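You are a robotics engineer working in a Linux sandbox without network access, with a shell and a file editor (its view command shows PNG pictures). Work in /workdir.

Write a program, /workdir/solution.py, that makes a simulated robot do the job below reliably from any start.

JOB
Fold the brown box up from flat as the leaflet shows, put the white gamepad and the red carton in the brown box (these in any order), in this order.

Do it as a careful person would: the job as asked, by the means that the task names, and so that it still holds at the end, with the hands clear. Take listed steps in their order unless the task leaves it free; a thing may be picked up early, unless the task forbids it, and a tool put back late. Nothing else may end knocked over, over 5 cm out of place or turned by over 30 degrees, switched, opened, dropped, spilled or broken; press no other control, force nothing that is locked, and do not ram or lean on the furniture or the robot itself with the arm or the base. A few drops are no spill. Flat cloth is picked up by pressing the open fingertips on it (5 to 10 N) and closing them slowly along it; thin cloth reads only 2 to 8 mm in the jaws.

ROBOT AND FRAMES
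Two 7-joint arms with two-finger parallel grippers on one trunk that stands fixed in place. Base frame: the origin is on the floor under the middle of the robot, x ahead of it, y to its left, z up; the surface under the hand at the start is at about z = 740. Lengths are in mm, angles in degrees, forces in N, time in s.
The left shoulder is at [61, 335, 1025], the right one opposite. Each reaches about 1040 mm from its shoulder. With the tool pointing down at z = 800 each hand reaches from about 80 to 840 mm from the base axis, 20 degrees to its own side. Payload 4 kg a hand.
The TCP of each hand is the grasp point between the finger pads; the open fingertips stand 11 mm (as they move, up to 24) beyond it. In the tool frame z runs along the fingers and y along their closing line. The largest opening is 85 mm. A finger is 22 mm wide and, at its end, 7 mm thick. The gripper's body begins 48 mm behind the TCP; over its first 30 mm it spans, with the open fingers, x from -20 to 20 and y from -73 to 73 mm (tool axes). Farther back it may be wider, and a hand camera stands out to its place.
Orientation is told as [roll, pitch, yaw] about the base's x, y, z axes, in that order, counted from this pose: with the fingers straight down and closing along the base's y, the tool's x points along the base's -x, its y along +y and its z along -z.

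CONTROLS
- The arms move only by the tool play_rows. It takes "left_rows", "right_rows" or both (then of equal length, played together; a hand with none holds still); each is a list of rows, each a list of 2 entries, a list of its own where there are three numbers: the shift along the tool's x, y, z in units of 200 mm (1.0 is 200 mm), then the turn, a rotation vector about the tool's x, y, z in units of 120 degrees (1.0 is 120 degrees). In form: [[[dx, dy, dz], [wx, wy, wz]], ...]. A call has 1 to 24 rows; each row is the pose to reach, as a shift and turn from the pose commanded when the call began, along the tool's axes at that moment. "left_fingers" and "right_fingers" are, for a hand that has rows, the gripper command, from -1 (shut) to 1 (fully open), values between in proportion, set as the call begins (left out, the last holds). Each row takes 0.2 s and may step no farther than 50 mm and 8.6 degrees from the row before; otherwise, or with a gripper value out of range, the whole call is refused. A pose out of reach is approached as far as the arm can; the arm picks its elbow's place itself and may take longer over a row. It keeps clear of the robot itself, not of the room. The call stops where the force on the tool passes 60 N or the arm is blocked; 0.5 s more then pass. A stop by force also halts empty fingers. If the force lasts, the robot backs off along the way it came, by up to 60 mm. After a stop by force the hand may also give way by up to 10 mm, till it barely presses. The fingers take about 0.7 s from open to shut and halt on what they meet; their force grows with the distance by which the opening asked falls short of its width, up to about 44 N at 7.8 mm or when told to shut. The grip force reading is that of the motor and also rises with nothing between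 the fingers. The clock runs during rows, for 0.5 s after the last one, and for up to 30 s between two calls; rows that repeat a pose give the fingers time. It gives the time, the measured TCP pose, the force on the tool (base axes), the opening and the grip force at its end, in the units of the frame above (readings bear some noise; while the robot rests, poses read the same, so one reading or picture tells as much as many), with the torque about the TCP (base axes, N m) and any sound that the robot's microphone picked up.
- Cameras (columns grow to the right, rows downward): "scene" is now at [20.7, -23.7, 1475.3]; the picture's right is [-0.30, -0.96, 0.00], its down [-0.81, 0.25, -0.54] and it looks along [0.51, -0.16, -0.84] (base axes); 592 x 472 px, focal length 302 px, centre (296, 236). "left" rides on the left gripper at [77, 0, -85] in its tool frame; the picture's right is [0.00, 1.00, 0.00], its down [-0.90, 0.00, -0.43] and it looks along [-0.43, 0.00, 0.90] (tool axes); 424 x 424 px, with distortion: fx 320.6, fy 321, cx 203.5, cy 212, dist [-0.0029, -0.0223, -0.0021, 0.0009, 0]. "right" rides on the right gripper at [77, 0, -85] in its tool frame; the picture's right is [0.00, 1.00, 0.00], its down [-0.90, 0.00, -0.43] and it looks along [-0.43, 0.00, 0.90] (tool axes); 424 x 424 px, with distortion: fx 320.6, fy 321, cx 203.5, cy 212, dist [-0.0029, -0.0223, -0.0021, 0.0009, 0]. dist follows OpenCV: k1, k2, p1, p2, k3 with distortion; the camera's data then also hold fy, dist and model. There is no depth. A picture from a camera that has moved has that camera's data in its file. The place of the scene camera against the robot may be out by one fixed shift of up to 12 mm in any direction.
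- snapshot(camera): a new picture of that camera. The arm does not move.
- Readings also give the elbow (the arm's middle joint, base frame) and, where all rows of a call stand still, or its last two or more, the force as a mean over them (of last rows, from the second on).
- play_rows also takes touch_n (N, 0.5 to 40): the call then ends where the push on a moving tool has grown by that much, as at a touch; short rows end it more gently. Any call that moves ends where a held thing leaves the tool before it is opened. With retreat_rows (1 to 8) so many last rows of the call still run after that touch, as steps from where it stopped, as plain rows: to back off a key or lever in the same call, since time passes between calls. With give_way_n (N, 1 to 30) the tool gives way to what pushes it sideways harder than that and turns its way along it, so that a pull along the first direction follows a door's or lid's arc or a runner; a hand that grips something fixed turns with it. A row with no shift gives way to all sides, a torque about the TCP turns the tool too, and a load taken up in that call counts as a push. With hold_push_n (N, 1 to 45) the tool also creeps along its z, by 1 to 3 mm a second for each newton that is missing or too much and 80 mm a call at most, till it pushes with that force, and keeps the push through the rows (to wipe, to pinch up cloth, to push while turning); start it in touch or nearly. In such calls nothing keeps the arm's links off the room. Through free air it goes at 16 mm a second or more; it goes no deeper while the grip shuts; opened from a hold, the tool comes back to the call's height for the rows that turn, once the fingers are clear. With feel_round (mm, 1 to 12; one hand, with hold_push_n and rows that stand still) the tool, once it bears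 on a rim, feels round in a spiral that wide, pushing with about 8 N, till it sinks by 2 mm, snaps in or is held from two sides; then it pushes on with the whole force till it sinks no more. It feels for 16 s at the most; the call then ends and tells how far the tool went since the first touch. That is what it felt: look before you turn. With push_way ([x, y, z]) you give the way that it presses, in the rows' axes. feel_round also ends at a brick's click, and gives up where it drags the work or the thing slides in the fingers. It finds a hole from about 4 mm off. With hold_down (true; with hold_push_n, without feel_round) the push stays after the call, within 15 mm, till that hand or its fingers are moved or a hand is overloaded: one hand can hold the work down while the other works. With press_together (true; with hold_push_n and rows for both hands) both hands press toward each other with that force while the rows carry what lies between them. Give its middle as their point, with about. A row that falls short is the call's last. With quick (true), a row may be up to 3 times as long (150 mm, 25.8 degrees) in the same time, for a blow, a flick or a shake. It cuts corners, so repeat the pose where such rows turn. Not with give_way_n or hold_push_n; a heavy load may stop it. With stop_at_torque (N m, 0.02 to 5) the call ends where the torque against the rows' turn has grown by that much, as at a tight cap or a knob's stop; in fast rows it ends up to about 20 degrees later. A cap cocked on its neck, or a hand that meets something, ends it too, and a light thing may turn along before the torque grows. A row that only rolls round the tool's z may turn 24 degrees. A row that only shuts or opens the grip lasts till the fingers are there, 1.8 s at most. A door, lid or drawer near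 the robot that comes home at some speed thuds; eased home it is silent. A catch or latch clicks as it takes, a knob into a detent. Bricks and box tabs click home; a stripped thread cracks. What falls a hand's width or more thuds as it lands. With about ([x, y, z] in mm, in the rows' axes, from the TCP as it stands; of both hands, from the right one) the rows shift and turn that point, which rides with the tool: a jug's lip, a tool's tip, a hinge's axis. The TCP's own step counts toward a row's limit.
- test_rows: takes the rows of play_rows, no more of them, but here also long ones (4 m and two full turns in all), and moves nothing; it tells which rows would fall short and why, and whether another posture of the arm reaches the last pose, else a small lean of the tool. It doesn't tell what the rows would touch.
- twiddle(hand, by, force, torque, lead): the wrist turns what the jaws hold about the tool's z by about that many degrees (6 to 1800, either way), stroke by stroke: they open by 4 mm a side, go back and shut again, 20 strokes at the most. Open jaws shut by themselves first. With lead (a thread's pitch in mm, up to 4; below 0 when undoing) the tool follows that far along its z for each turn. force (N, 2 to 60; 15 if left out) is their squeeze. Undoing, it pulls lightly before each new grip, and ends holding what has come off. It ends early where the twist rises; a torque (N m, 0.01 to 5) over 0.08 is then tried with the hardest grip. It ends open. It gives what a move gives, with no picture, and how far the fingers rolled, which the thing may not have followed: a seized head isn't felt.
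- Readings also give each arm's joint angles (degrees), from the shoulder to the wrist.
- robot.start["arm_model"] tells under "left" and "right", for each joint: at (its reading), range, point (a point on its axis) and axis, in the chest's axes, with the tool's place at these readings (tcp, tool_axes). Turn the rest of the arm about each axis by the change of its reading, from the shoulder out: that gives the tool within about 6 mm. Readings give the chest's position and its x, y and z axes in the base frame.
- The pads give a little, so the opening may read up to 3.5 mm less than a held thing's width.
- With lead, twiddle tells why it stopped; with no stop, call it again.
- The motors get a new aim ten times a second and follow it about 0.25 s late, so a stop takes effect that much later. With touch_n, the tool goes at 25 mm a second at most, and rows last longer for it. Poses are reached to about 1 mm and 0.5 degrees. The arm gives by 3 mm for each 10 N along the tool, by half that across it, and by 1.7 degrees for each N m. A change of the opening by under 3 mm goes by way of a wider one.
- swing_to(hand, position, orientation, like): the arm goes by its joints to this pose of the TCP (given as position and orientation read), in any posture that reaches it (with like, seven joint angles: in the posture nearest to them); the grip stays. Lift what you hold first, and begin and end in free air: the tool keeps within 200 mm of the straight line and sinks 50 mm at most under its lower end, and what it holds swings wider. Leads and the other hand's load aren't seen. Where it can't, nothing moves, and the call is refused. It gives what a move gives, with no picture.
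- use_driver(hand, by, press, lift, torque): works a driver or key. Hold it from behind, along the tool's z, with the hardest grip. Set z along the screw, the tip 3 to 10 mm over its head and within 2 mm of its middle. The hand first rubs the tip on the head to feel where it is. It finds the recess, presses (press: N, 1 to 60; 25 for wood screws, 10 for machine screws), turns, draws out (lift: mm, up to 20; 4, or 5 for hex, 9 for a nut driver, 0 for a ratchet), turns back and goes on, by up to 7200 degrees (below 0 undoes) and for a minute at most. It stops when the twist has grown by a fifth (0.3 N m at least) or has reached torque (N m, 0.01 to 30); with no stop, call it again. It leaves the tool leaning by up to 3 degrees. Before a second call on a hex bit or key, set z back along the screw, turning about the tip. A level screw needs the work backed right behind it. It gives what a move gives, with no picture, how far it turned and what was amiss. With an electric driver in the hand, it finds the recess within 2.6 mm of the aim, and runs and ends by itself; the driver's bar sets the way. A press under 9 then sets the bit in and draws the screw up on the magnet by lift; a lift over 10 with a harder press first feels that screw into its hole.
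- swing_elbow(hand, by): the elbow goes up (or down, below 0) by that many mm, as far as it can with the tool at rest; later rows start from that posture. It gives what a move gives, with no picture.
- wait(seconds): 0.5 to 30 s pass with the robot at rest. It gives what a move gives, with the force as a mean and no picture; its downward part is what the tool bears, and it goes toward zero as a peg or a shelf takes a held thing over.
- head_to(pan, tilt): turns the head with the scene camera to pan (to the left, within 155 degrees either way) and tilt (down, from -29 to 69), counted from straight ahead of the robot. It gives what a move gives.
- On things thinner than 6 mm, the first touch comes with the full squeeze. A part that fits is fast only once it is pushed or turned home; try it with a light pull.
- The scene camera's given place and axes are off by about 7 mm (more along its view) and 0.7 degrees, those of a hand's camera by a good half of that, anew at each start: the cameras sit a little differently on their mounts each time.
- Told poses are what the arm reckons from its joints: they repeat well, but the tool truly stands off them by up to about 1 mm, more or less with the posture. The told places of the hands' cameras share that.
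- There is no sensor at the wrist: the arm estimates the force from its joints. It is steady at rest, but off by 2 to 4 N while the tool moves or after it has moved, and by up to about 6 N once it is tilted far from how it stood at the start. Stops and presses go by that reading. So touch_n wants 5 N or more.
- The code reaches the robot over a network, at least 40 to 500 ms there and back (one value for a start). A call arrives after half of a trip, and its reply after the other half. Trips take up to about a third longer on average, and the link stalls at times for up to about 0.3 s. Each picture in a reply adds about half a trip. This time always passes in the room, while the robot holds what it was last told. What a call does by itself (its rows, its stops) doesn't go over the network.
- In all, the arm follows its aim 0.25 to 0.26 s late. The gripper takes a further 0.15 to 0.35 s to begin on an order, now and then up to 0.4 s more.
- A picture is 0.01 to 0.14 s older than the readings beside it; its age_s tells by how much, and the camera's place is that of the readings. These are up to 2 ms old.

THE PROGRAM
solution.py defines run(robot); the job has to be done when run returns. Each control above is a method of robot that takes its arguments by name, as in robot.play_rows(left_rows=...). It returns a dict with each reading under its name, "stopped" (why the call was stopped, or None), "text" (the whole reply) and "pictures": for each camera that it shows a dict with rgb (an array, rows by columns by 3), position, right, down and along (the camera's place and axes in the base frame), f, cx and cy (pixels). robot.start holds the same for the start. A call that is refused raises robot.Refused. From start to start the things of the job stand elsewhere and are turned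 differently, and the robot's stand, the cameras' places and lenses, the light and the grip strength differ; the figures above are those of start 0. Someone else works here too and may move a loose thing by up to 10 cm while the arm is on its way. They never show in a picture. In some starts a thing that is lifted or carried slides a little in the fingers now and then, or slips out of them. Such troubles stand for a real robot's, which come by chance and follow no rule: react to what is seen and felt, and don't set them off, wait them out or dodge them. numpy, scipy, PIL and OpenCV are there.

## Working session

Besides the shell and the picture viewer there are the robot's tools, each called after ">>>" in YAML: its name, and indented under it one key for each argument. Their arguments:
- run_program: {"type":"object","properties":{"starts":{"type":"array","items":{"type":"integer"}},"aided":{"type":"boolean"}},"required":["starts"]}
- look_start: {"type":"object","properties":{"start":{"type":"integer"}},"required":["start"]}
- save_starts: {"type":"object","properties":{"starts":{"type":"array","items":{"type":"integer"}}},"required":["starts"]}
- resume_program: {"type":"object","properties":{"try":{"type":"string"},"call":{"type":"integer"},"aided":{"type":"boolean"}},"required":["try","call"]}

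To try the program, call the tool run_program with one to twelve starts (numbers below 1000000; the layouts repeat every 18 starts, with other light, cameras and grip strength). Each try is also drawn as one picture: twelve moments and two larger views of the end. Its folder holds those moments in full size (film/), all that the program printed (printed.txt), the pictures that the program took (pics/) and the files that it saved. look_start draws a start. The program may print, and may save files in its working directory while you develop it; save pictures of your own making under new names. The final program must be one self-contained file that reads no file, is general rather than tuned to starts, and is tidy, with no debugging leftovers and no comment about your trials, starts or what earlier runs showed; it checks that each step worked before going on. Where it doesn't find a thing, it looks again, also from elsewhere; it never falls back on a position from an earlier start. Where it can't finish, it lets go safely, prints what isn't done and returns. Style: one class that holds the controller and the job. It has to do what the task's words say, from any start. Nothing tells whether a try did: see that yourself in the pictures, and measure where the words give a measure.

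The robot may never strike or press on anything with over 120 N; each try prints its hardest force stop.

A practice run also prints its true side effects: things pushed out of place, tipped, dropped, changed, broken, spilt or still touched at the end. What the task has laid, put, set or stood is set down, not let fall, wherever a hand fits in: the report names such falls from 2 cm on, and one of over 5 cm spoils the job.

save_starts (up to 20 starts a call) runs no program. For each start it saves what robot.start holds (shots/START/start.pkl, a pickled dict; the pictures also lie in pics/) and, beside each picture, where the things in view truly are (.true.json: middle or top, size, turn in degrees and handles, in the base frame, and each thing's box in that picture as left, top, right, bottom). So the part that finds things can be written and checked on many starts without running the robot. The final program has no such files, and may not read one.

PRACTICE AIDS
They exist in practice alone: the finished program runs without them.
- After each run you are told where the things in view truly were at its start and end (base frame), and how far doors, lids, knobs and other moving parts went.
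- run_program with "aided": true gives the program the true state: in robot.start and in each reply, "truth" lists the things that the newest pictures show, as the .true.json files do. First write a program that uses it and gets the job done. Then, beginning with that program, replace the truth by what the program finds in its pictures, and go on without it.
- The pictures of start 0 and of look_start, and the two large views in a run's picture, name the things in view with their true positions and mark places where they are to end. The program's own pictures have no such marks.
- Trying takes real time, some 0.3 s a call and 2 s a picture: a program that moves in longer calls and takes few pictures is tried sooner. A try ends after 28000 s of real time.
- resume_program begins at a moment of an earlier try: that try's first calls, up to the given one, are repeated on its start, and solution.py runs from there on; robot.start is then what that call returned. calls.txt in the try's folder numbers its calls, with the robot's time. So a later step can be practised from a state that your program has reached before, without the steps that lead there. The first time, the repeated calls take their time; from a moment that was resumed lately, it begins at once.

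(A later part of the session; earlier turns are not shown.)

```bash
cd /workdir; cat dev/p5_items.py dev/run_final.py; cat dev/mk.sh dev/sum.sh dev/sh.sh; cat dev/run_fold.py; cat dev/x2.py
```

```text
    # ----------------------------------------------------------------- packing

    def within(self, thing):
        """Tells whether a thing's middle lies between the walls of the box."""
        return (abs(to_thing(self.box, to_base(thing, (0, 0, 0)))[:2]) < (HALF_X, HALF_Y)).all()

    def look_inside(self, side, *sought):
        """Measures the finished box and notes what lies in it; looks again from aside if it misses a thing."""
        def contents(picture):
            things = {name: spot(picture, name, self.box, 110) for name in SIZES}
            return {name: thing for name, thing in things.items() if thing and self.within(thing)}

        self.survey(side)
        sought, self.packed = {*sought, *self.packed}, contents(self.views[side])
        if sought - set(self.packed):
            self.travel(side, self.at(side, (20, side * 60, 210)))
            self.packed.update(contents(self.look(HANDS[side])))

    def grip_for(self, thing):
        """The aim and the opening that grip a thing the way it is to lie in the box."""
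        length, breadth, height = thing["size"]
        width, heading = (length, thing["yaw"] + 90) if length < 70 else (breadth, thing["yaw"])
        tips = to_base(thing, (0, 0, max(height - 17, 5) - shortfall(width)))
        return self.reach(RIGHT, tips, 35 + wrap(heading - 35, 180)), width

    def lower(self, aim):
        """Lowers the right hand to an aim or to a touch; returns how far above the aim it ends."""
        for _ in range(3):
            before = self.measured(RIGHT)[2]
            self.play(RIGHT, [aim], step=5, touch_n=6)
            after = self.measured(RIGHT)[2]
            if after - aim[2] < 9 or before - after < 4:
                break
        return after - aim[2]

    def pick(self, name):
        """Finds a thing outside the box, grips it and lifts it."""
        sightings = (spot(picture, name, {"x": 520, "y": -200}, 360) for picture in self.glances(-20))
        thing = next(filter(None, sightings), None)
        if thing is None:
            raise RuntimeError(f"the {name} was not found")
        for _ in range(2):
            self.travel(RIGHT, self.raised(RIGHT, self.grip_for(thing)[0], TABLE + 145), 85)
            last, thing = thing, spot(self.look("right"), name, thing, 120)
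            if thing is None or self.within(thing):
                return False
            if moved(thing, last) < 40:
                break
        grip, width = self.grip_for(thing)
        if not self.travel(RIGHT, grip + 70 * UP, width + 24) or self.lower(grip) > 6:
            return False
        last, thing = thing, spot(self.look("right"), name, thing, 40)
        if thing is not None and moved(thing, last) > 12:
            return False
        self.play(RIGHT, [grip], width - 12)
        if abs(self.read(RIGHT, "grip_width") - width) > 5:
            self.play(RIGHT, [grip], width + 24)
            return False
        self.carried = grip
        return True

    def carry(self, aim):
        """Takes the thing in the right hand high over an aim; tells whether it is still held there."""
        width = self.read(RIGHT, "grip_width")
        up, over = self.aim[RIGHT].copy(), aim + 90 * UP
        up[2] = over[2]
        for _ in range(3):
            stopped = self.play(RIGHT, [up, up, over, over], step=25)
            if self.read(RIGHT, "grip_width") < width - 7:
                self.carried = None
                return False
            if not stopped:
                break
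            up = np.r_[self.aim[RIGHT][:2], over[2], self.aim[RIGHT][3:]]
        self.settle(RIGHT, over)
        return True

    def release(self):
        """Lets go of a thing that has been set down, opening no wider than the box allows."""
        self.play(RIGHT, [self.aim[RIGHT]], self.read(RIGHT, "grip_width") + 7)
        self.play(RIGHT, [self.aim[RIGHT] + 70 * UP], step=15)
        self.carried = None

    def put_back(self):
        """Sets the thing in the right hand, if there is one, down where it was picked up."""
        grip = self.carried
        if grip is not None and self.carry(grip):
            self.lower(grip - 6 * UP)
            self.release()

    def berth(self, name):
        """The aim that sets the carried thing on the box's middle line, with the most room about it."""
        half = (SIZES[name][0] if name == GAMEPAD else SIZES[name][1]) / 2
        y = ROOM_Y - 14 - half
        for other in self.packed.values():
            taken = [to_thing(self.box, corner)[1] for corner in block_panels(other)[0]]
            low, high = max((-ROOM_Y, min(taken)), (max(taken), ROOM_Y), key=lambda gap: gap[1] - gap[0])
            y = np.clip((low + high) / 2, half + 4 - ROOM_Y, ROOM_Y - 4 - half)
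        grip = self.carried
        way = 1 if grip[3] > self.box["yaw"] else -1
        pitch = grip[4:] @ [cos(grip[3]), sin(grip[3])]
        return self.at(RIGHT, (0, y, grip[2] - TABLE + CARD), way * 90, (0, way * pitch))

    def put_in(self, name, attempt):
        if self.pick(name):
            for allowed in (22, 22, 42):
                berth = self.berth(name)
                if not self.carry(berth):
                    break
                if self.lower(berth - 4 * UP) < allowed:
                    self.release()
                    break
                if not self.carry(self.carried):
                    break
                self.look_inside(LEFT)
                self.park(LEFT)
            self.put_back()
        self.look_inside(RIGHT, name)
        return name in self.packed

    def pack(self):
        self.look_inside(RIGHT)
        for name in 2 * list(SIZES):
            try:
                if name not in self.packed:
                    self.insist(self.put_in, name)
            except RuntimeError as trouble:
                print(f"Left the {name} for now: {trouble}")
                self.put_back()

    # ----------------------------------------------------------------- the job

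    def do(self):
        """Does the job, clears the hands and prints whatever is left undone."""
        for stage in (self.work, self.clear_hands):
            try:
                stage()
            except (RuntimeError, self.robot.Refused) as trouble:
                print("Stopped:", trouble)
        undone = ["the brown box is not folded up"] * (not self.folded)
        undone += [f"the {name} is not in the box" for name in SIZES if name not in self.packed]
        print("Not done: " + "; ".join(undone) if undone else "Done: the box is folded up and both things lie in it.")

    def work(self):
        for side in SIDES:
            self.take_posture(side)
        self.fold_box()
        self.pack()

    def clear_hands(self):
        self.put_back()
        self.withdraw()
        for side in SIDES:
            self.park(side)


def run(robot):
    BoxJob(robot).do()
#!/bin/bash
cd /workdir; cat dev/p?_*.py dev/aid.py - > solution.py; python3 -m py_compile solution.py
#!/bin/bash
cd /workdir; for d in runs/$1_start*; do echo "== $d el$(grep -o ' r .* el-[0-9]*' $d/log.txt | sed 's/.*el//' | sort -n | head -1) refused $(grep -c REFUSED $d/log.txt) posture $(grep -c POSTURE $d/log.txt) leant $(grep -c leant $d/log.txt): $(grep "STEP.*False" $d/log.txt | sed 's/STEP //; s/ False//' | tr '\n' ';' | cut -c1-300) $(grep "Stopped\|Error\|one:\|^Left" $d/log.txt | cut -c1-70| tr '\n' ' ')"; done
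#!/bin/bash
# short view of an experiment's log
cd /workdir; for d in runs/$1*; do echo "== $d"; awk '/^---/{f=1} f' $d/log.txt | grep -v "travel\|swing\|LOOK\|let_go" | sed 's/ q3.*el-\?[0-9]*//; s/ w0.0//; s/  */ /g; s/\[ /[/g; s/ [LR]\[-\?[01] -\?[01]\]//g; s/\[-\?[01] -\?[01]|/[/g' | cut -c1-150; done
def run(robot):
    out=sys.stdout; sys.stdout=open('log.txt','w',buffering=1)
    e=Dev(robot)
    try: e.do()
    except Exception as x:
        traceback.print_exc(file=sys.stdout)
    sys.stdout=out; print(e.folded,list(e.packed))
class Dev2(Dev):
    def play(self,side,aims,*a,**k):
        by=traceback.extract_stack(limit=2)[0].name
        if by=='bend_wall':
            BoxJob.play(self,side,aims[:2],*a,**k); self.log(side,by); BoxJob.play(self,side,[aims[0]]); return 'x'
        if by=='lift_edge' and not k:
            for part in (aims[:5],aims[5:8],aims[8:11],aims[11:13],aims[13:]) if len(aims)>11 else (aims[:5],aims[5:]):
                r=BoxJob.play(self,side,part); self.log(side,by)
                if r: break
            return r
        if by=='raise_end' :
            for part in (aims[:7],aims[7:15],aims[15:]):
                r=BoxJob.play(self,side,part); self.log(side,by)
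                if r: break
            return r
        r=BoxJob.play(self,side,aims,*a,**k)
        if k.get('hold_down') or k.get('step')==2 or r and not k.get('touch_n'): self.log(side,by)
        return r
def run(robot):
    out=sys.stdout; sys.stdout=open('log.txt','w',buffering=1)
    e=Dev2(robot)
    try:
        for side in SIDES: e.take_posture(side)
        e.find_blank()
        print('---')
        for sy in SIDES: e.raise_end(sy,0)
        for sx in (-1,1): e.fold_wall(sx,0)
    except Exception as x:
        traceback.print_exc(file=sys.stdout)
    sys.stdout=out
```

```bash
cd /workdir; diff dev/v030/p4_fold.py dev/p4_fold.py | grep '^<' ; for f in p0_head p1_vision p2_move p3_look p5_items; do diff dev/v030/$f.py dev/$f.py; done
```

```text
<         """Presses shut fingers on the base, braced (N, along x) against a push to come.
<         wanted = turn(self.box["yaw"]) @ [-brace, 0, 42]
<         aims = [above - 9 * UP, above - 11 * UP, above - 26 * UP]
<         for _ in range(3):
<             if self.play(side, aims + aims[-1:], step=6):
<                 return False
<             missing = wanted - self.read(side, "contact_force")
<             here = self.measured(side)
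<             give = self.aim[side][:3] - here[:3] - missing / 1.7
<             aims = [np.r_[here[:3] + give * min(1, 28 / np.linalg.norm(give)), above[3:]]]
<             if np.linalg.norm(aims[0] - self.aim[side]) < 3:
<                 break
<         force = float(np.clip(self.read(side, "contact_force")[2], 15, 44))
<     def hold(self, side, x, y, brace=0.0):
<                 if np.abs(self.tips(side)[:2] - [x, y]).max() < 8:
<     def meet_edge(self, side, sx, edge, y, heading):
<         """Feels for the top of flat card, then sets shut fingers against its cut edge at x = sx * edge.
<         Returns the tips' distance from the middle line and their height."""
<         def at(x, z):
<             return self.at(side, (sx * x, y, z), heading)
< 
<         if not self.travel(side, at(edge - 2, 12), 0) or not self.play(side, [at(edge - 2, -6)], step=3, touch_n=5):
<         height = min(self.tips(side)[2], CARD + 3) - 1.8
<         outside = edge + PAD_X + 7
<         self.play(side, [at(edge - 2, height + 6), at(outside, height + 6)] + [at(outside, height)] * 2, step=10)
<         self.play(side, [at(edge + PAD_X - 6, height)], step=2, touch_n=5)
<         self.play(side, [at(min(abs(self.tips(side)[0]), edge + PAD_X + 4) - 5, height)] * 2)     # takes up the slack
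<         return abs(self.tips(side)[0]) + 0.5, height
< 
<     def bend_wall(self, sx, side, y):
<         """Lifts a long wall by its edge, then holds it far over, so that it springs back upright."""
<         heading = self.inward(side, sx, [(sx * 150, y, 0), (sx * 20, y, 0)])
<         if self.box["wall", sx] < 50:
<             met = self.meet_edge(side, sx, HALF_X + WALL, y, heading)
<             if met is None:
<                 return
<             radius = WALL - 9
<             arc = [at(met[0] - WALL + radius * cos(a), met[1] + radius * sin(a)) for a in (0, 0, 8, 18, 28, 38, 50)]
<             if self.play(side, arc + [at(146, 45), at(146, 20), at(146, 6)]):
<                 return
<         elif not self.travel(side, at(146, 6), 0):
<             return
<         sweep = [at(HALF_X + PAD_X + 57 * cos(a), 57 * sin(a) - 10) for a in (16, 28, 42, 56, 70)]
<         sweep += [at(HALF_X + PAD_X + 48 * cos(a) + HINGE_Z * sin(a), HINGE_Z + 48 * sin(a) - HINGE_Z * cos(a), 17)
<                   for a in (85, 100, 115, 130, 145, 157)]
<         if not self.play(side, sweep, step=15):
<             self.play(side, sweep[:2:-1], step=20)
<             return 3 * self.clutter(side, sx * 146, y) + abs(stretch - 450) / 400 + abs(abs(y) - 50) / 200
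<         side, y = sorted(((side, side * y) for side in SIDES for y in (25, 50, 75)), key=drawback)[attempt // 3]
<         self.hold(-side, -sx * 35, y - side * 70, sx * 5)
<         self.bend_wall(sx, side, y)
<         """Bends an end up by its side edge, so that it stays high enough to be pushed from behind."""
<         start = end_point(0, 0, 22)[0]
<         sx = sorted((-1, 1), key=lambda sx: self.clutter(sy, sx * 84, sy * start))[attempt // 3]
<         self.hold(-sy, 0, sy * 35, sx * 7)
<         met = self.meet_edge(sy, sx, 61.5, sy * start, heading)
<         def at(rise, out, under):
<             u, z = end_point(rise, 0, 22 - 4 * min(1, rise / 30), under)
<             return self.at(sy, (sx * (met[0] + out), sy * u, max(z - HINGE_Z, 0) + met[1]), heading)
< 
<         if met is not None:
<             first = [at(a, -6 - a / 15, 0) for a in (0, 0, 4, 10, 18, 27, 36, 36)]
<             lower_hold = [at(36, 10, 0), at(6, 10, 9), at(6, 10, 9)]
<             second = [at(a, -6 - a / 30, 9) for a in (6, 6, 15, 27, 40, 53, 66, 78, 86, 86, 86, 86, 70, 55)]
<             self.play(sy, first + lower_hold + second + [at(55, 12, 9)])
<             self.pinch(sy, [shut - 7 * UP] * 2, 3)
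<             self.pinch(sy, [shut - 8 * UP] * 2, 15)
136a137,143
>     def pushing(self, side, aim, force):
>         """The aim at which a hand, held at the given one, pushes with a force (box frame): the arm is springy."""
>         span = np.linalg.norm(aim[:2] - self.shoulder[side][:2]) / 1000
>         softness = np.array([[1.25 - 0.93 * span, 0, 0.45 * span], [0, 1.67 * span, 0], [0.45 * span, 0, 1.18 * span]])
>         bearing = self.bearing(side, aim)
>         return aim + np.r_[turn(bearing) @ softness @ turn(self.box["yaw"] - bearing) @ force, 0, 0, 0]
> 
```

```bash
cd /workdir; dev/sum.sh 029; dev/sum.sh 030; dev/sum.sh 031; cat dev/aid.py
```

```text
== runs/029_start22 el-420 refused 0 posture 0 leant 8: lock_end (1, 0) t336;raise_end (-1, 0) t383;lock_end (-1, 0) t444;put_in ('white gamepad', 0) t541;put_in ('red carton', 0) t673;put_in ('red carton', 1) t702;put_in ('red carton', 2) t798;put_in ('red carton', 3) t826;put_in ('red carton', 4) t924; Stopped: the step 'put in' keeps failing Not done: the red carton is not in the box 
== runs/029_start23 el-431 refused 0 posture 0 leant 9: fold_ear (1, -1, 0) t153;fold_ear (1, -1, 1) t164;fold_ear (1, -1, 2) t174;fold_ear (1, -1, 3) t184;fold_ear (1, -1, 4) t195; Stopped: the step 'fold ear' keeps failing Not done: the brown box is not folded up; the white gamepad is not in  
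== runs/029_start25 el-395 refused 0 posture 0 leant 0:  Done: the box is folded up and both things lie in it. 
== runs/029_start27 el-432 refused 0 posture 0 leant 0: fold_wall (-1, 0) t71;fold_wall (1, 0) t153;lock_end (1, 0) t398;lock_end (1, 1) t408;lock_end (-1, 0) t554;lock_end (-1, 1) t564; Done: the box is folded up and both things lie in it. 
== runs/029_start29 el-413 refused 0 posture 0 leant 0: fold_wall (-1, 0) t80;lock_end (1, 0) t399;lock_end (-1, 0) t580;put_in ('white gamepad', 0) t689;put_in ('red carton', 0) t836;put_in ('red carton', 1) t944;put_in ('red carton', 2) t1051;put_in ('red carton', 3) t1158;put_in ('red carton', 4) t1266; Stopped: the step 'put in' keeps failing Not done: the red carton is not in the box 
== runs/029_start30 el-410 refused 0 posture 0 leant 0: put_in ('red carton', 0) t480;put_in ('red carton', 1) t488;put_in ('red carton', 2) t497;put_in ('red carton', 3) t505;put_in ('red carton', 4) t514; Stopped: the step 'put in' keeps failing Not done: the red carton is not in the box 
== runs/029_start31 el-429 refused 0 posture 0 leant 20: put_in ('red carton', 0) t481;put_in ('red carton', 1) t503;put_in ('red carton', 2) t524;put_in ('red carton', 3) t545;put_in ('red carton', 4) t565; Stopped: the step 'put in' keeps failing Not done: the red carton is not in the box 
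== runs/029_start34 el-429 refused 0 posture 0 leant 28: lock_end (1, 0) t364;lock_end (-1, 0) t523;put_in ('white gamepad', 0) t642;put_in ('white gamepad', 1) t690;put_in ('white gamepad', 2) t715; Stopped: the box is not seen well enough Not done: the white gamepad is not in the box; the red carton is not i 
== runs/030_start40 el-337 refused 0 posture 0 leant 0: fold_wall (-1, 0) t83;fold_wall (-1, 1) t116;raise_end (-1, 0) t515;lock_end (-1, 0) t586; Done: the box is folded up and both things lie in it. 
== runs/030_start41 el-385 refused 0 posture 5 leant 0: raise_end (-1, 0) t471;raise_end (-1, 1) t495;raise_end (-1, 2) t519; Done: the box is folded up and both things lie in it. 
== runs/030_start45 el-317 refused 0 posture 0 leant 0: fold_wall (-1, 0) t96;fold_wall (-1, 1) t135;fold_wall (-1, 2) t173;fold_wall (-1, 3) t221;fold_wall (-1, 4) t260; Stopped: the step 'fold wall' keeps failing Not done: the brown box is not folded up; the white gamepad is not in  
== runs/030_start46 el-352 refused 0 posture 4 leant 0: put_in ('red carton', 0) t579; Done: the box is folded up and both things lie in it. 
== runs/030_start47 el-388 refused 0 posture 0 leant 0: fold_wall (-1, 0) t96;fold_wall (-1, 1) t137;fold_wall (-1, 2) t162; Done: the box is folded up and both things lie in it. 
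== runs/030_start49 el-326 refused 0 posture 7 leant 0: fold_wall (-1, 0) t83; Done: the box is folded up and both things lie in it. 
== runs/030_start51 el-320 refused 0 posture 0 leant 0: lock_end (1, 0) t427;lock_end (1, 1) t452;lock_end (1, 2) t476;lock_end (1, 3) t519;lock_end (1, 4) t543; Stopped: the step 'lock end' keeps failing Not done: the brown box is not folded up; the white gamepad is not in  
== runs/030_start52 el-317 refused 0 posture 2 leant 0:  Done: the box is folded up and both things lie in it. 
== runs/031_start40 el-319 refused 0 posture 0 leant 0: fold_wall (-1, 0) t82;raise_end (1, 0) t390;raise_end (1, 1) t411;raise_end (1, 2) t451;raise_end (1, 3) t485;raise_end (1, 4) t514; Stopped: the step 'raise end' keeps failing Not done: the brown box is not folded up; the white gamepad is not in  
== runs/031_start41 el-383 refused 0 posture 2 leant 0: fold_wall (-1, 0) t65;fold_wall (-1, 1) t100;fold_wall (-1, 2) t154;fold_wall (-1, 3) t179;fold_wall (-1, 4) t215; Stopped: the step 'fold wall' keeps failing Not done: the brown box is not folded up; the white gamepad is not in  
== runs/031_start45 el-316 refused 0 posture 0 leant 0: fold_wall (-1, 0) t96;fold_wall (-1, 1) t135;fold_wall (-1, 2) t192;fold_wall (-1, 3) t241;fold_wall (-1, 4) t278; Stopped: the step 'fold wall' keeps failing Not done: the brown box is not folded up; the white gamepad is not in  
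== runs/031_start47 el-320 refused 0 posture 1 leant 0: fold_wall (-1, 0) t96;raise_end (1, 0) t456;raise_end (1, 1) t481;raise_end (1, 2) t536;raise_end (1, 3) t574;raise_end (1, 4) t612; Stopped: the step 'raise end' keeps failing Not done: the brown box is not folded up; the white gamepad is not in  
== runs/031_start51 el-319 refused 0 posture 0 leant 0: fold_wall (-1, 0) t71;fold_wall (-1, 1) t106;fold_wall (-1, 2) t163;fold_wall (-1, 3) t190;fold_wall (-1, 4) t225; Stopped: the step 'fold wall' keeps failing Not done: the brown box is not folded up; the white gamepad is not in  
== runs/031_start54 el-319 refused 0 posture 0 leant 0: fold_wall (-1, 0) t66;fold_wall (-1, 1) t102;fold_wall (-1, 2) t135;fold_wall (-1, 3) t181;raise_end (-1, 0) t613;raise_end (-1, 1) t636;raise_end (-1, 2) t673;raise_end (-1, 3) t702;raise_end (-1, 4) t732; Stopped: the step 'raise end' keeps failing Not done: the brown box is not folded up; the white gamepad is not in  
== runs/031_start55 el-317 refused 1 posture 0 leant 0: fold_wall (-1, 0) t66;fold_wall (-1, 1) t100;fold_wall (-1, 2) t152;fold_wall (-1, 3) t167;fold_wall (-1, 4) t199; Stopped: the step 'fold wall' keeps failing Not done: the brown box is not folded up; the white gamepad is not in  
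== runs/031_start57 el-333 refused 0 posture 0 leant 0:  Stopped: the flat box was not found Not done: the brown box is not folded up; the white gamepad is not in  
== runs/031_start60 el-331 refused 0 posture 0 leant 0:  Done: the box is folded up and both things lie in it. 
== runs/031_start62 el-316 refused 0 posture 1 leant 0: fold_wall (-1, 0) t69;fold_wall (-1, 1) t104;fold_wall (-1, 2) t144;fold_wall (-1, 3) t197;fold_wall (-1, 4) t216; Stopped: the step 'fold wall' keeps failing Not done: the brown box is not folded up; the white gamepad is not in  
== runs/031_start68 el-318 refused 0 posture 0 leant 0: fold_wall (-1, 0) t85;fold_wall (-1, 1) t100;fold_wall (-1, 2) t133;fold_wall (-1, 3) t163;fold_wall (-1, 4) t198; Stopped: the step 'fold wall' keeps failing Not done: the brown box is not folded up; the white gamepad is not in  
== runs/031_start71 el-318 refused 0 posture 0 leant 0: raise_end (-1, 0) t358;raise_end (-1, 1) t380;raise_end (-1, 2) t421;raise_end (-1, 3) t455;raise_end (-1, 4) t486; Stopped: the step 'raise end' keeps failing Not done: the brown box is not folded up; the white gamepad is not in  

import pickle, traceback, sys
np.set_printoptions(precision=1, suppress=True, linewidth=200)
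class Dev(BoxJob):
    n=0
    def tr(self, r):
        T=self.__dict__.setdefault('T',{})
        for t in r.get('truth',[]): T[t['name']]=t
        b=T.get('brown box')
        if not b: return None,{}
        box=np.array([*b['centre'][:2],b['yaw']%180-90]); A={}
        for n,t in T.items():
            if 'now' in t and 'brown' in n:
                l=turn(-box[2])@(np.array(t['pivot'])-[box[0],box[1],0]); sx=int(np.sign(l[0])); sy=int(np.sign(l[1]))
                k=self.__dict__.setdefault('K',{}).setdefault(n,('wall',sx) if n.endswith(('front wall','back wall')) else ('ear',sx,sy) if 'ear' in n else ('end',sy) if 'outer' in n else ('top',sy) if 'top' in n else ('in',sy))
                A[k]=t['now']
        return box,A
    def fmt(self,A):
        g=lambda *k: round(A.get(k,0))
        if not A: return ''
        e=lambda s: f"{g('rise',s)} {g('roll',s)}" if ('rise',s) in A else f"{g('end',s)} {g('top',s)} {g('in',s)}"
        return f"F{g('wall',1)} N{g('wall',-1)} L[{g('ear',1,1)} {g('ear',-1,1)}|{e(1)}] R[{g('ear',1,-1)} {g('ear',-1,-1)}|{e(-1)}]".replace('|0 0 0]',']').replace('|0 0]',']').replace(' L[0 0]','').replace(' R[0 0]','')
    def err(self,box):
        if box is None or 'x' not in self.box: return ''
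        return np.r_[to_thing(self.box,[box[0],box[1],740])[:2],wrap(box[2]-self.box['yaw'],180)]
    def log(self,side,tag):
        r=self.reading; box,A=self.tr(r)
        ex=['!'+l[:110] for l in r['text'].split('\n') if not l.startswith(('left','right','chest','head','time_s','stops so','hardest')) and 'changed by as' not in l]
        m=self.measured(side); has='x' in self.box; B=turn(-self.box['yaw']) if has else np.eye(3)
        print(f"{r['time_s']:.0f} {tag} {HANDS[side][0]}",self.tips(side) if has else m[:3],f"e{np.linalg.norm((m-self.aim[side])[:3]):.1f} F{B@self.read(side,'contact_force')} w{self.read(side,'grip_width')} q3 {self.read(side,'joint angles')[2]:.0f} q7 {self.read(side,'joint angles')[6]:.0f} el{self.read(side,'elbow')[1]:.0f}",self.fmt(A),self.err(box),*ex)
    def play(self,side,*a,**k):
        r=super().play(side,*a,**k); st=[f.name for f in traceback.extract_stack(limit=4)]; self.side=side
        self.log(side,st[2] if st[2] not in('travel','settle') else st[2]+':'+st[1]); return r
    def swing(self,side,aim):
        r=super().swing(side,aim); st=[f.name for f in traceback.extract_stack(limit=4)]
        self.log(side,'swing:'+st[1]); return r
    def call(self,c,**k):
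        assert self.reading['time_s']<self.robot.start['time_s']+950
        try: r=super().call(c,**k)
        except self.robot.Refused as x: print('  REFUSED',c,str(x)[:300]); raise
        if c=='swing_to':
            d=np.array(self.reading[k['hand']+'_joint angles'])-k['like']
            if abs(d).max()>5: print('  POSTURE',np.array(k['like']),d)
        return r
    def look(self,cam):
        self.call('snapshot',camera=cam); r=self.reading; picture=r['pictures'][cam]
        self.n+=1; self.last=box,A=self.tr(r)
        pickle.dump(dict(cam=cam,pic=picture,box=box,angles=A,T=self.T,prior=dict(self.box),mount=self.mounts[cam],t=self.reading['time_s'],by=[f.name for f in traceback.extract_stack(limit=5)]),open(f'look_{self.n:02d}.pkl','wb'))
        return remounted({**picture, **colour_maps(picture["rgb"])}, self.mounts[cam])
    def survey(self,side,choices=None):
        super().survey(side,choices); box,A=self.last
        print('  LOOK',self.n,HANDS[side][0],f"t{self.reading['time_s']:.0f} s{self.box['score']:.2f}",self.err(box),'est',self.fmt(self.box),'true' if A else '',self.fmt(A))
    def find_blank(self):
        super().find_blank(); print('  CALIB',self.err(self.last[0]),self.mounts['left'],self.mounts['right'])
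    def grip_for(self,thing):
        n=GAMEPAD if thing['size'][0]>100 else CARTON; t=self.T.get(n)
        print('  ITEM',self.n,n,np.array([thing[k] for k in('x','y','yaw')]),f"s{thing['score']:.2f}",t and (t['centre'],t['yaw'],t['tilt']))
        return super().grip_for(thing)
    def insist(self,step,*part):
        def logged(*a):
            ok=step(*a); print('STEP',step.__name__,a,ok,f"t{self.reading['time_s']:.0f}"); return ok
        logged.__name__=step.__name__
        super().insist(logged,*part)
```

```bash
cd /workdir; cat runs/035_start41/log.txt | cut -c1-200 | head -80
```

```text
8 swing:take_posture l [449.6 219.6 999.8] e0.6 F[-1.1 -1.8 -1.1] w85.2 q3 12 q7 -12 el291 F0 N0 
15 swing:take_posture r [ 450.2 -220.5 1000.1] e0.5 F[ 0.8 -2.5  1.3] w85.2 q3 10 q7 -13 el-293 F0 N0 
23 swing:find_blank l [  0.  150.3 229.8] e0.4 F[-0.4 -0.5 -0.7] w85.2 q3 12 q7 -102 el174 F0 N0 [-3.3  1.7  0. ]
26 swing:find_blank l [-34.6 109.6 220.1] e0.6 F[ 0.3 -1.5 -1.5] w85.2 q3 11 q7 -48 el210 F0 N0 [-3.3  1.7  0. ]
  POSTURE [ 16.4   2.8  12.  114.   -0.6  63.3 -99.1] [ 5.2 -0.1  5.7  0.2 -0.5 -0.1  0.8]
33 swing:find_blank r [   0.1 -150.4  229.6] e0.6 F[1.4 0.4 1.3] w85.2 q3 18 q7 -98 el-327 F0 N0 [-3.3  1.7  0. ]
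36 swing:find_blank r [ -35.  -109.4  219.4] e0.9 F[ 1.1 -0.6  2.3] w85.2 q3 12 q7 -63 el-384 F0 N0 [-3.3  1.7  0. ]
  CALIB [ 0.5  0.4 -0.2] [ 0.5 -1.2 11.6  0.8  0.2  0.4] [ 1.1 -0.1  1.9 -0.   0.2 -0.3]
---
41 swing:press r [  0.2  34.8 119.9] e0.3 F[ 0.8 -0.5  3.9] w0.0 q3 12 q7 -107 el-259 F0 N0 [ 0.5  0.4 -0.2]
46 press r [ 0.  35.1  4. ] e22.9 F[ 5.7  2.5 39.8] w0.0 q3 -5 q7 -89 el-254 F0 N0 [ 0.5  0.4 -0.2]
  LOOK 6 l t46 s0.93 [ 1.  -1.  -0.2] est F0 N0 true F0 N0
50 swing:lift_edge l [-79.8 208.  140.2] e0.6 F[ 0.1 -1.3 -0.8] w0.0 q3 10 q7 -20 el212 F0 N0 [ 1.  -1.  -0.2]
56 lift_edge l [-72.8 208.    0.7] e0.0 F[-1.3 -0.1 -1.2] w0.0 q3 7 q7 -16 el149 F0 N0 [ 1.3 -2.  -0.2]
58 lift_edge l [-72.2 207.9  -0.2] e8.5 F[-12.6   0.9   3.7] w0.0 q3 6 q7 -16 el148 F0 N0 [ 1.3 -2.  -0.2]
60 lift_edge l [-69.6 187.9  55.7] e8.3 F[-11.2   3.7  -0.7] w0.0 q3 8 q7 -20 el159 F0 N0 L[0 0|34 3 2] [ 1.3 -2.  -1.2]
62 raise_end l [-66.9 207.1   1.5] e6.0 F[-8.5 -0.3 -1.3] w0.0 q3 9 q7 -21 el141 F0 N0 L[0 0|9 0 1] [ 1.3 -2.  -1.2]
64 raise_end l [-64.4 124.9  93.2] e7.1 F[-9.3  1.2 -3.4] w0.0 q3 15 q7 -32 el145 F0 N0 L[0 0|85 3 2] [ 1.3 -2.  -1.2]
66 raise_end l [-82.3 170.9  72.6] e1.0 F[-0.8 -1.6 -1.4] w0.0 q3 14 q7 -29 el164 F0 N0 L[0 0|40 1 1] [ 1.3 -2.  -1.2]
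68 swing:survey l [-35.1 110.1 220.4] e0.4 F[-0.2 -1.1 -1.5] w85.2 q3 14 q7 -47 el211 F0 N0 L[0 0|40 1 1] [ 1.3 -2.  -1.2]
  LOOK 7 l t68 s0.93 [ 1.1 -0.8  0.2] est F0 N0 L[0 0|41 0] true F0 N0 L[0 0|40 1 1]
75 swing:withdraw r [ -34.8 -110.3  220.2] e0.4 F[-0.3 -3.5  0.1] w0.0 q3 10 q7 -67 el-386 F0 N0 L[0 0|40 1 1] [ 1.1 -0.8  0.2]
81 swing:press l [  0.4 -35.  120. ] e0.4 F[-0.9  0.  -0.7] w0.0 q3 11 q7 -113 el87 F0 N0 L[0 0|40 1 1] [ 1.1 -0.8  0.2]
86 press l [  0.3 -35.3   4.4] e27.8 F[-9.   0.5 36.9] w0.0 q3 8 q7 -106 el57 F0 N0 L[0 0|40 1 1] [ 1.1 -0.8  0.2]
  LOOK 8 r t89 s0.93 [ 1.1  1.8 -0.1] est F0 N0 L[0 0|41 0] true F0 N0 L[0 0|40 1 1]
103 swing:lift_edge r [  78.5 -208.   140.1] e0.8 F[ 1.5 -0.5  1.8] w0.0 q3 11 q7 164 el-328 F0 N0 L[0 0|40 1 1] [ 1.4  0.8 -0.1]
110 lift_edge r [  74.7 -208.2    0.9] e0.0 F[ 0.6 -2.4  1.5] w0.0 q3 -0 q7 153 el-357 F0 N0 L[0 0|40 1 1] [ 2.4  1.1 -0.1]
111 lift_edge r [  71.8 -208.6   -0.3] e7.0 F[10.2 -3.2  4.9] w0.0 q3 0 q7 152 el-355 F0 N0 L[0 0|39 1 1] [ 3.   2.3 -1.1]
113 lift_edge r [  70.3 -187.8   56.8] e6.4 F[11.5 -7.4  1.9] w0.0 q3 -3 q7 150 el-346 F0 N0 L[0 0|39 1 1] R[0 0|30 5 4] [ 3.   2.3 -1.1]
115 raise_end r [  68.7 -207.2    1.5] e6.2 F[11.8 -0.1  1.1] w0.0 q3 -2 q7 154 el-359 F0 N0 L[0 0|39 1 1] R[0 0|7 0 0] [ 3.   2.3 -1.1]
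118 raise_end r [  64.7 -125.7   93.5] e4.3 F[ 6.3 -0.3 -1.7] w0.0 q3 -9 q7 152 el-350 F0 N0 L[0 0|39 1 1] R[0 0|84 4 3] [ 3.3  1.4 -2.1]
119 raise_end r [  84.5 -169.9   72.6] e1.0 F[ 1.1 -1.2  0.9] w0.0 q3 -5 q7 153 el-349 F0 N0 L[0 0|39 1 1] R[0 0|39 1 1] [ 3.3  1.4 -2.1]
132 swing:survey r [ -35.2 -110.1  220.2] e0.2 F[ 0.2 -2.3  1.9] w85.2 q3 10 q7 -65 el-386 F0 N0 L[0 0|39 1 1] R[0 0|39 1 1] [ 3.3  1.4 -2.1]
  LOOK 9 r t132 s0.91 [1.2 0.6 0.3] est F0 N0 L[0 0|41 0] R[0 0|41 0] true F0 N0 L[0 0|39 1 1] R[0 0|39 1 1]
140 swing:withdraw l [-35.4 109.6 219.8] e0.7 F[ 0.3 -0.4 -1.3] w0.0 q3 10 q7 -43 el215 F0 N0 L[0 0|39 1 1] R[0 0|39 1 1] [1.2 0.6 0.3]
148 swing:press r [ 35.  -21.7 120.1] e0.3 F[ 0.6 -1.2  2.1] w0.0 q3 10 q7 15 el-308 F0 N0 L[0 0|39 1 1] R[0 0|39 1 1] [1.2 0.6 0.3]
153 press r [ 31.7 -23.2   4.5] e0.0 F[1.1 2.5 6.2] w5.6 q3 -29 q7 58 el-423 F0 N0 L[0 0|38 1 1] R[0 0|38 1 1] [-1.7 -0.3  0.3] !the right upper arm leant on something, up to 44 N !stopped in row 2 (r
161 swing:withdraw r [ -34.7 -109.2  219.9] e0.9 F[-1.2 -1.2  1.3] w0.0 q3 10 q7 -70 el-385 F0 N0 L[0 0|38 1 1] R[0 0|38 1 1] [-1.7 -0.3  0.3]
  LOOK 10 l t164 s0.93 [ 1.6 -0.6  0.5] est F0 N0 L[0 0|39 0] R[0 0|41 0] true F0 N0 L[0 0|38 1 1] R[0 0|38 1 1]
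170 swing:press r [ 34.3 -21.8 119.7] e0.8 F[ 2.5 -0.5  1.4] w0.0 q3 8 q7 13 el-310 F0 N0 L[0 0|38 1 1] R[0 0|38 1 1] [ 1.6 -0.6  0.5]
174 press r [ 34.4 -26.4   3. ] e0.0 F[ 2.3 -1.5  8.8] w0.0 q3 -31 q7 57 el-425 F0 N0 L[0 0|37 1 1] R[0 0|37 1 1] [ 0.6 -1.   0.5] !the right upper arm leant on something, up to 63 N !stopped in row 9
183 swing:withdraw r [ -35.2 -109.4  219.8] e0.7 F[ 0.1 -1.2  0.6] w0.0 q3 8 q7 -70 el-383 F0 N0 L[0 0|37 1 1] R[0 0|37 1 1] [ 0.3 -0.   0.5]
  LOOK 11 l t183 s0.93 [ 1.5 -0.6  0.3] est F0 N0 L[0 0|38 0] R[0 0|41 0] true F0 N0 L[0 0|37 1 1] R[0 0|37 1 1]
189 swing:press r [ 35.1 -22.6 119.9] e0.6 F[1.5 1.1 2.9] w0.0 q3 9 q7 14 el-309 F0 N0 L[0 0|37 1 1] R[0 0|37 1 1] [ 1.5 -0.6  0.3]
193 press r [ 31.  -24.7   4.1] e0.0 F[1.9 0.1 2.8] w0.0 q3 -31 q7 57 el-428 F0 N0 L[0 0|36 1 1] R[0 0|37 1 1] [-2.   0.4  0.3] !the right upper arm leant on something, up to 65 N !stopped in row 9 (r
202 swing:withdraw r [ -35.3 -110.2  220.4] e0.6 F[ 0.6 -2.   2.4] w0.0 q3 7 q7 -69 el-384 F0 N0 L[0 0|36 1 1] R[0 0|37 1 1] [-0.7 -0.2  0.3]
  LOOK 12 l t202 s0.93 [ 1.7 -0.7  0.3] est F0 N0 L[0 0|37 0] R[0 0|41 0] true F0 N0 L[0 0|36 1 1] R[0 0|37 1 1]
208 swing:press r [ 35.  -21.7 120.5] e0.6 F[ 2.8 -0.4  2.9] w0.0 q3 8 q7 13 el-309 F0 N0 L[0 0|36 1 1] R[0 0|37 1 1] [ 1.7 -0.7  0.3]
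212 press r [ 27.3 -18.1   3. ] e0.0 F[ 0.6 -0.  11.4] w0.0 q3 -35 q7 60 el-431 F0 N0 L[0 0|36 1 1] R[0 0|36 1 1] [-2.1  1.2  1.3] !the right upper arm leant on something, up to 101 N !stopped in row 
219 swing:withdraw r [ -35.3 -110.   219.9] e0.3 F[ 2.2 -2.4  1.7] w0.0 q3 9 q7 -71 el-387 F0 N0 L[0 0|36 1 1] R[0 0|36 1 1] [-3.   0.9  0.3]
  LOOK 13 l t219 s0.93 [ 1.1 -0.6 -0.3] est F0 N0 L[0 0|37 0] R[0 0|41 0] true F0 N0 L[0 0|36 1 1] R[0 0|36 1 1]
226 swing:press r [ 35.1 -22.  119.7] e0.3 F[1.7 1.7 1.8] w0.0 q3 8 q7 14 el-309 F0 N0 L[0 0|36 1 1] R[0 0|36 1 1] [ 1.1 -0.6 -0.3]
229 press r [ 31.9 -24.2   3.6] e0.0 F[0.4 0.4 5.3] w0.0 q3 -34 q7 52 el-429 F0 N0 L[0 0|36 1 1] R[0 0|36 1 1] [-0.8 -1.2  0.7] !the right upper arm leant on something, up to 54 N !stopped in row 8 (r
  POSTURE [ 51.1 -10.4  11.3 132.1  24.9  49.9 -72.5] [-5.7  0.2 -4.6 -0.2 -1.5 -0.6  2.1]
237 swing:withdraw r [ -35.  -109.9  220. ] e0.1 F[ 1.2 -0.7  3.1] w0.0 q3 7 q7 -70 el-386 F0 N0 L[0 0|36 1 1] R[0 0|36 1 1] [-0.8 -1.2  0.7]
  LOOK 14 l t237 s0.93 [ 1.1 -0.5  0.7] est F0 N0 L[0 0|36 0] R[0 0|41 0] true F0 N0 L[0 0|36 1 1] R[0 0|36 1 1]
Traceback (most recent call last):
  File "solution.py", line 1116, in run
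    for sx in (-1,1): e.fold_wall(sx,0)
                      ~~~~~~~~~~~^^^^^^
  File "solution.py", line 712, in fold_wall
    self.hold(-side, -sx * 35, y - side * 47, sx)
    ~~~~~~~~~^^^^^^^^^^^^^^^^^^^^^^^^^^^^^^^^^^^^
  File "solution.py", line 642, in hold
    raise RuntimeError("the box can't be held down")
RuntimeError: the box can't be held down
```

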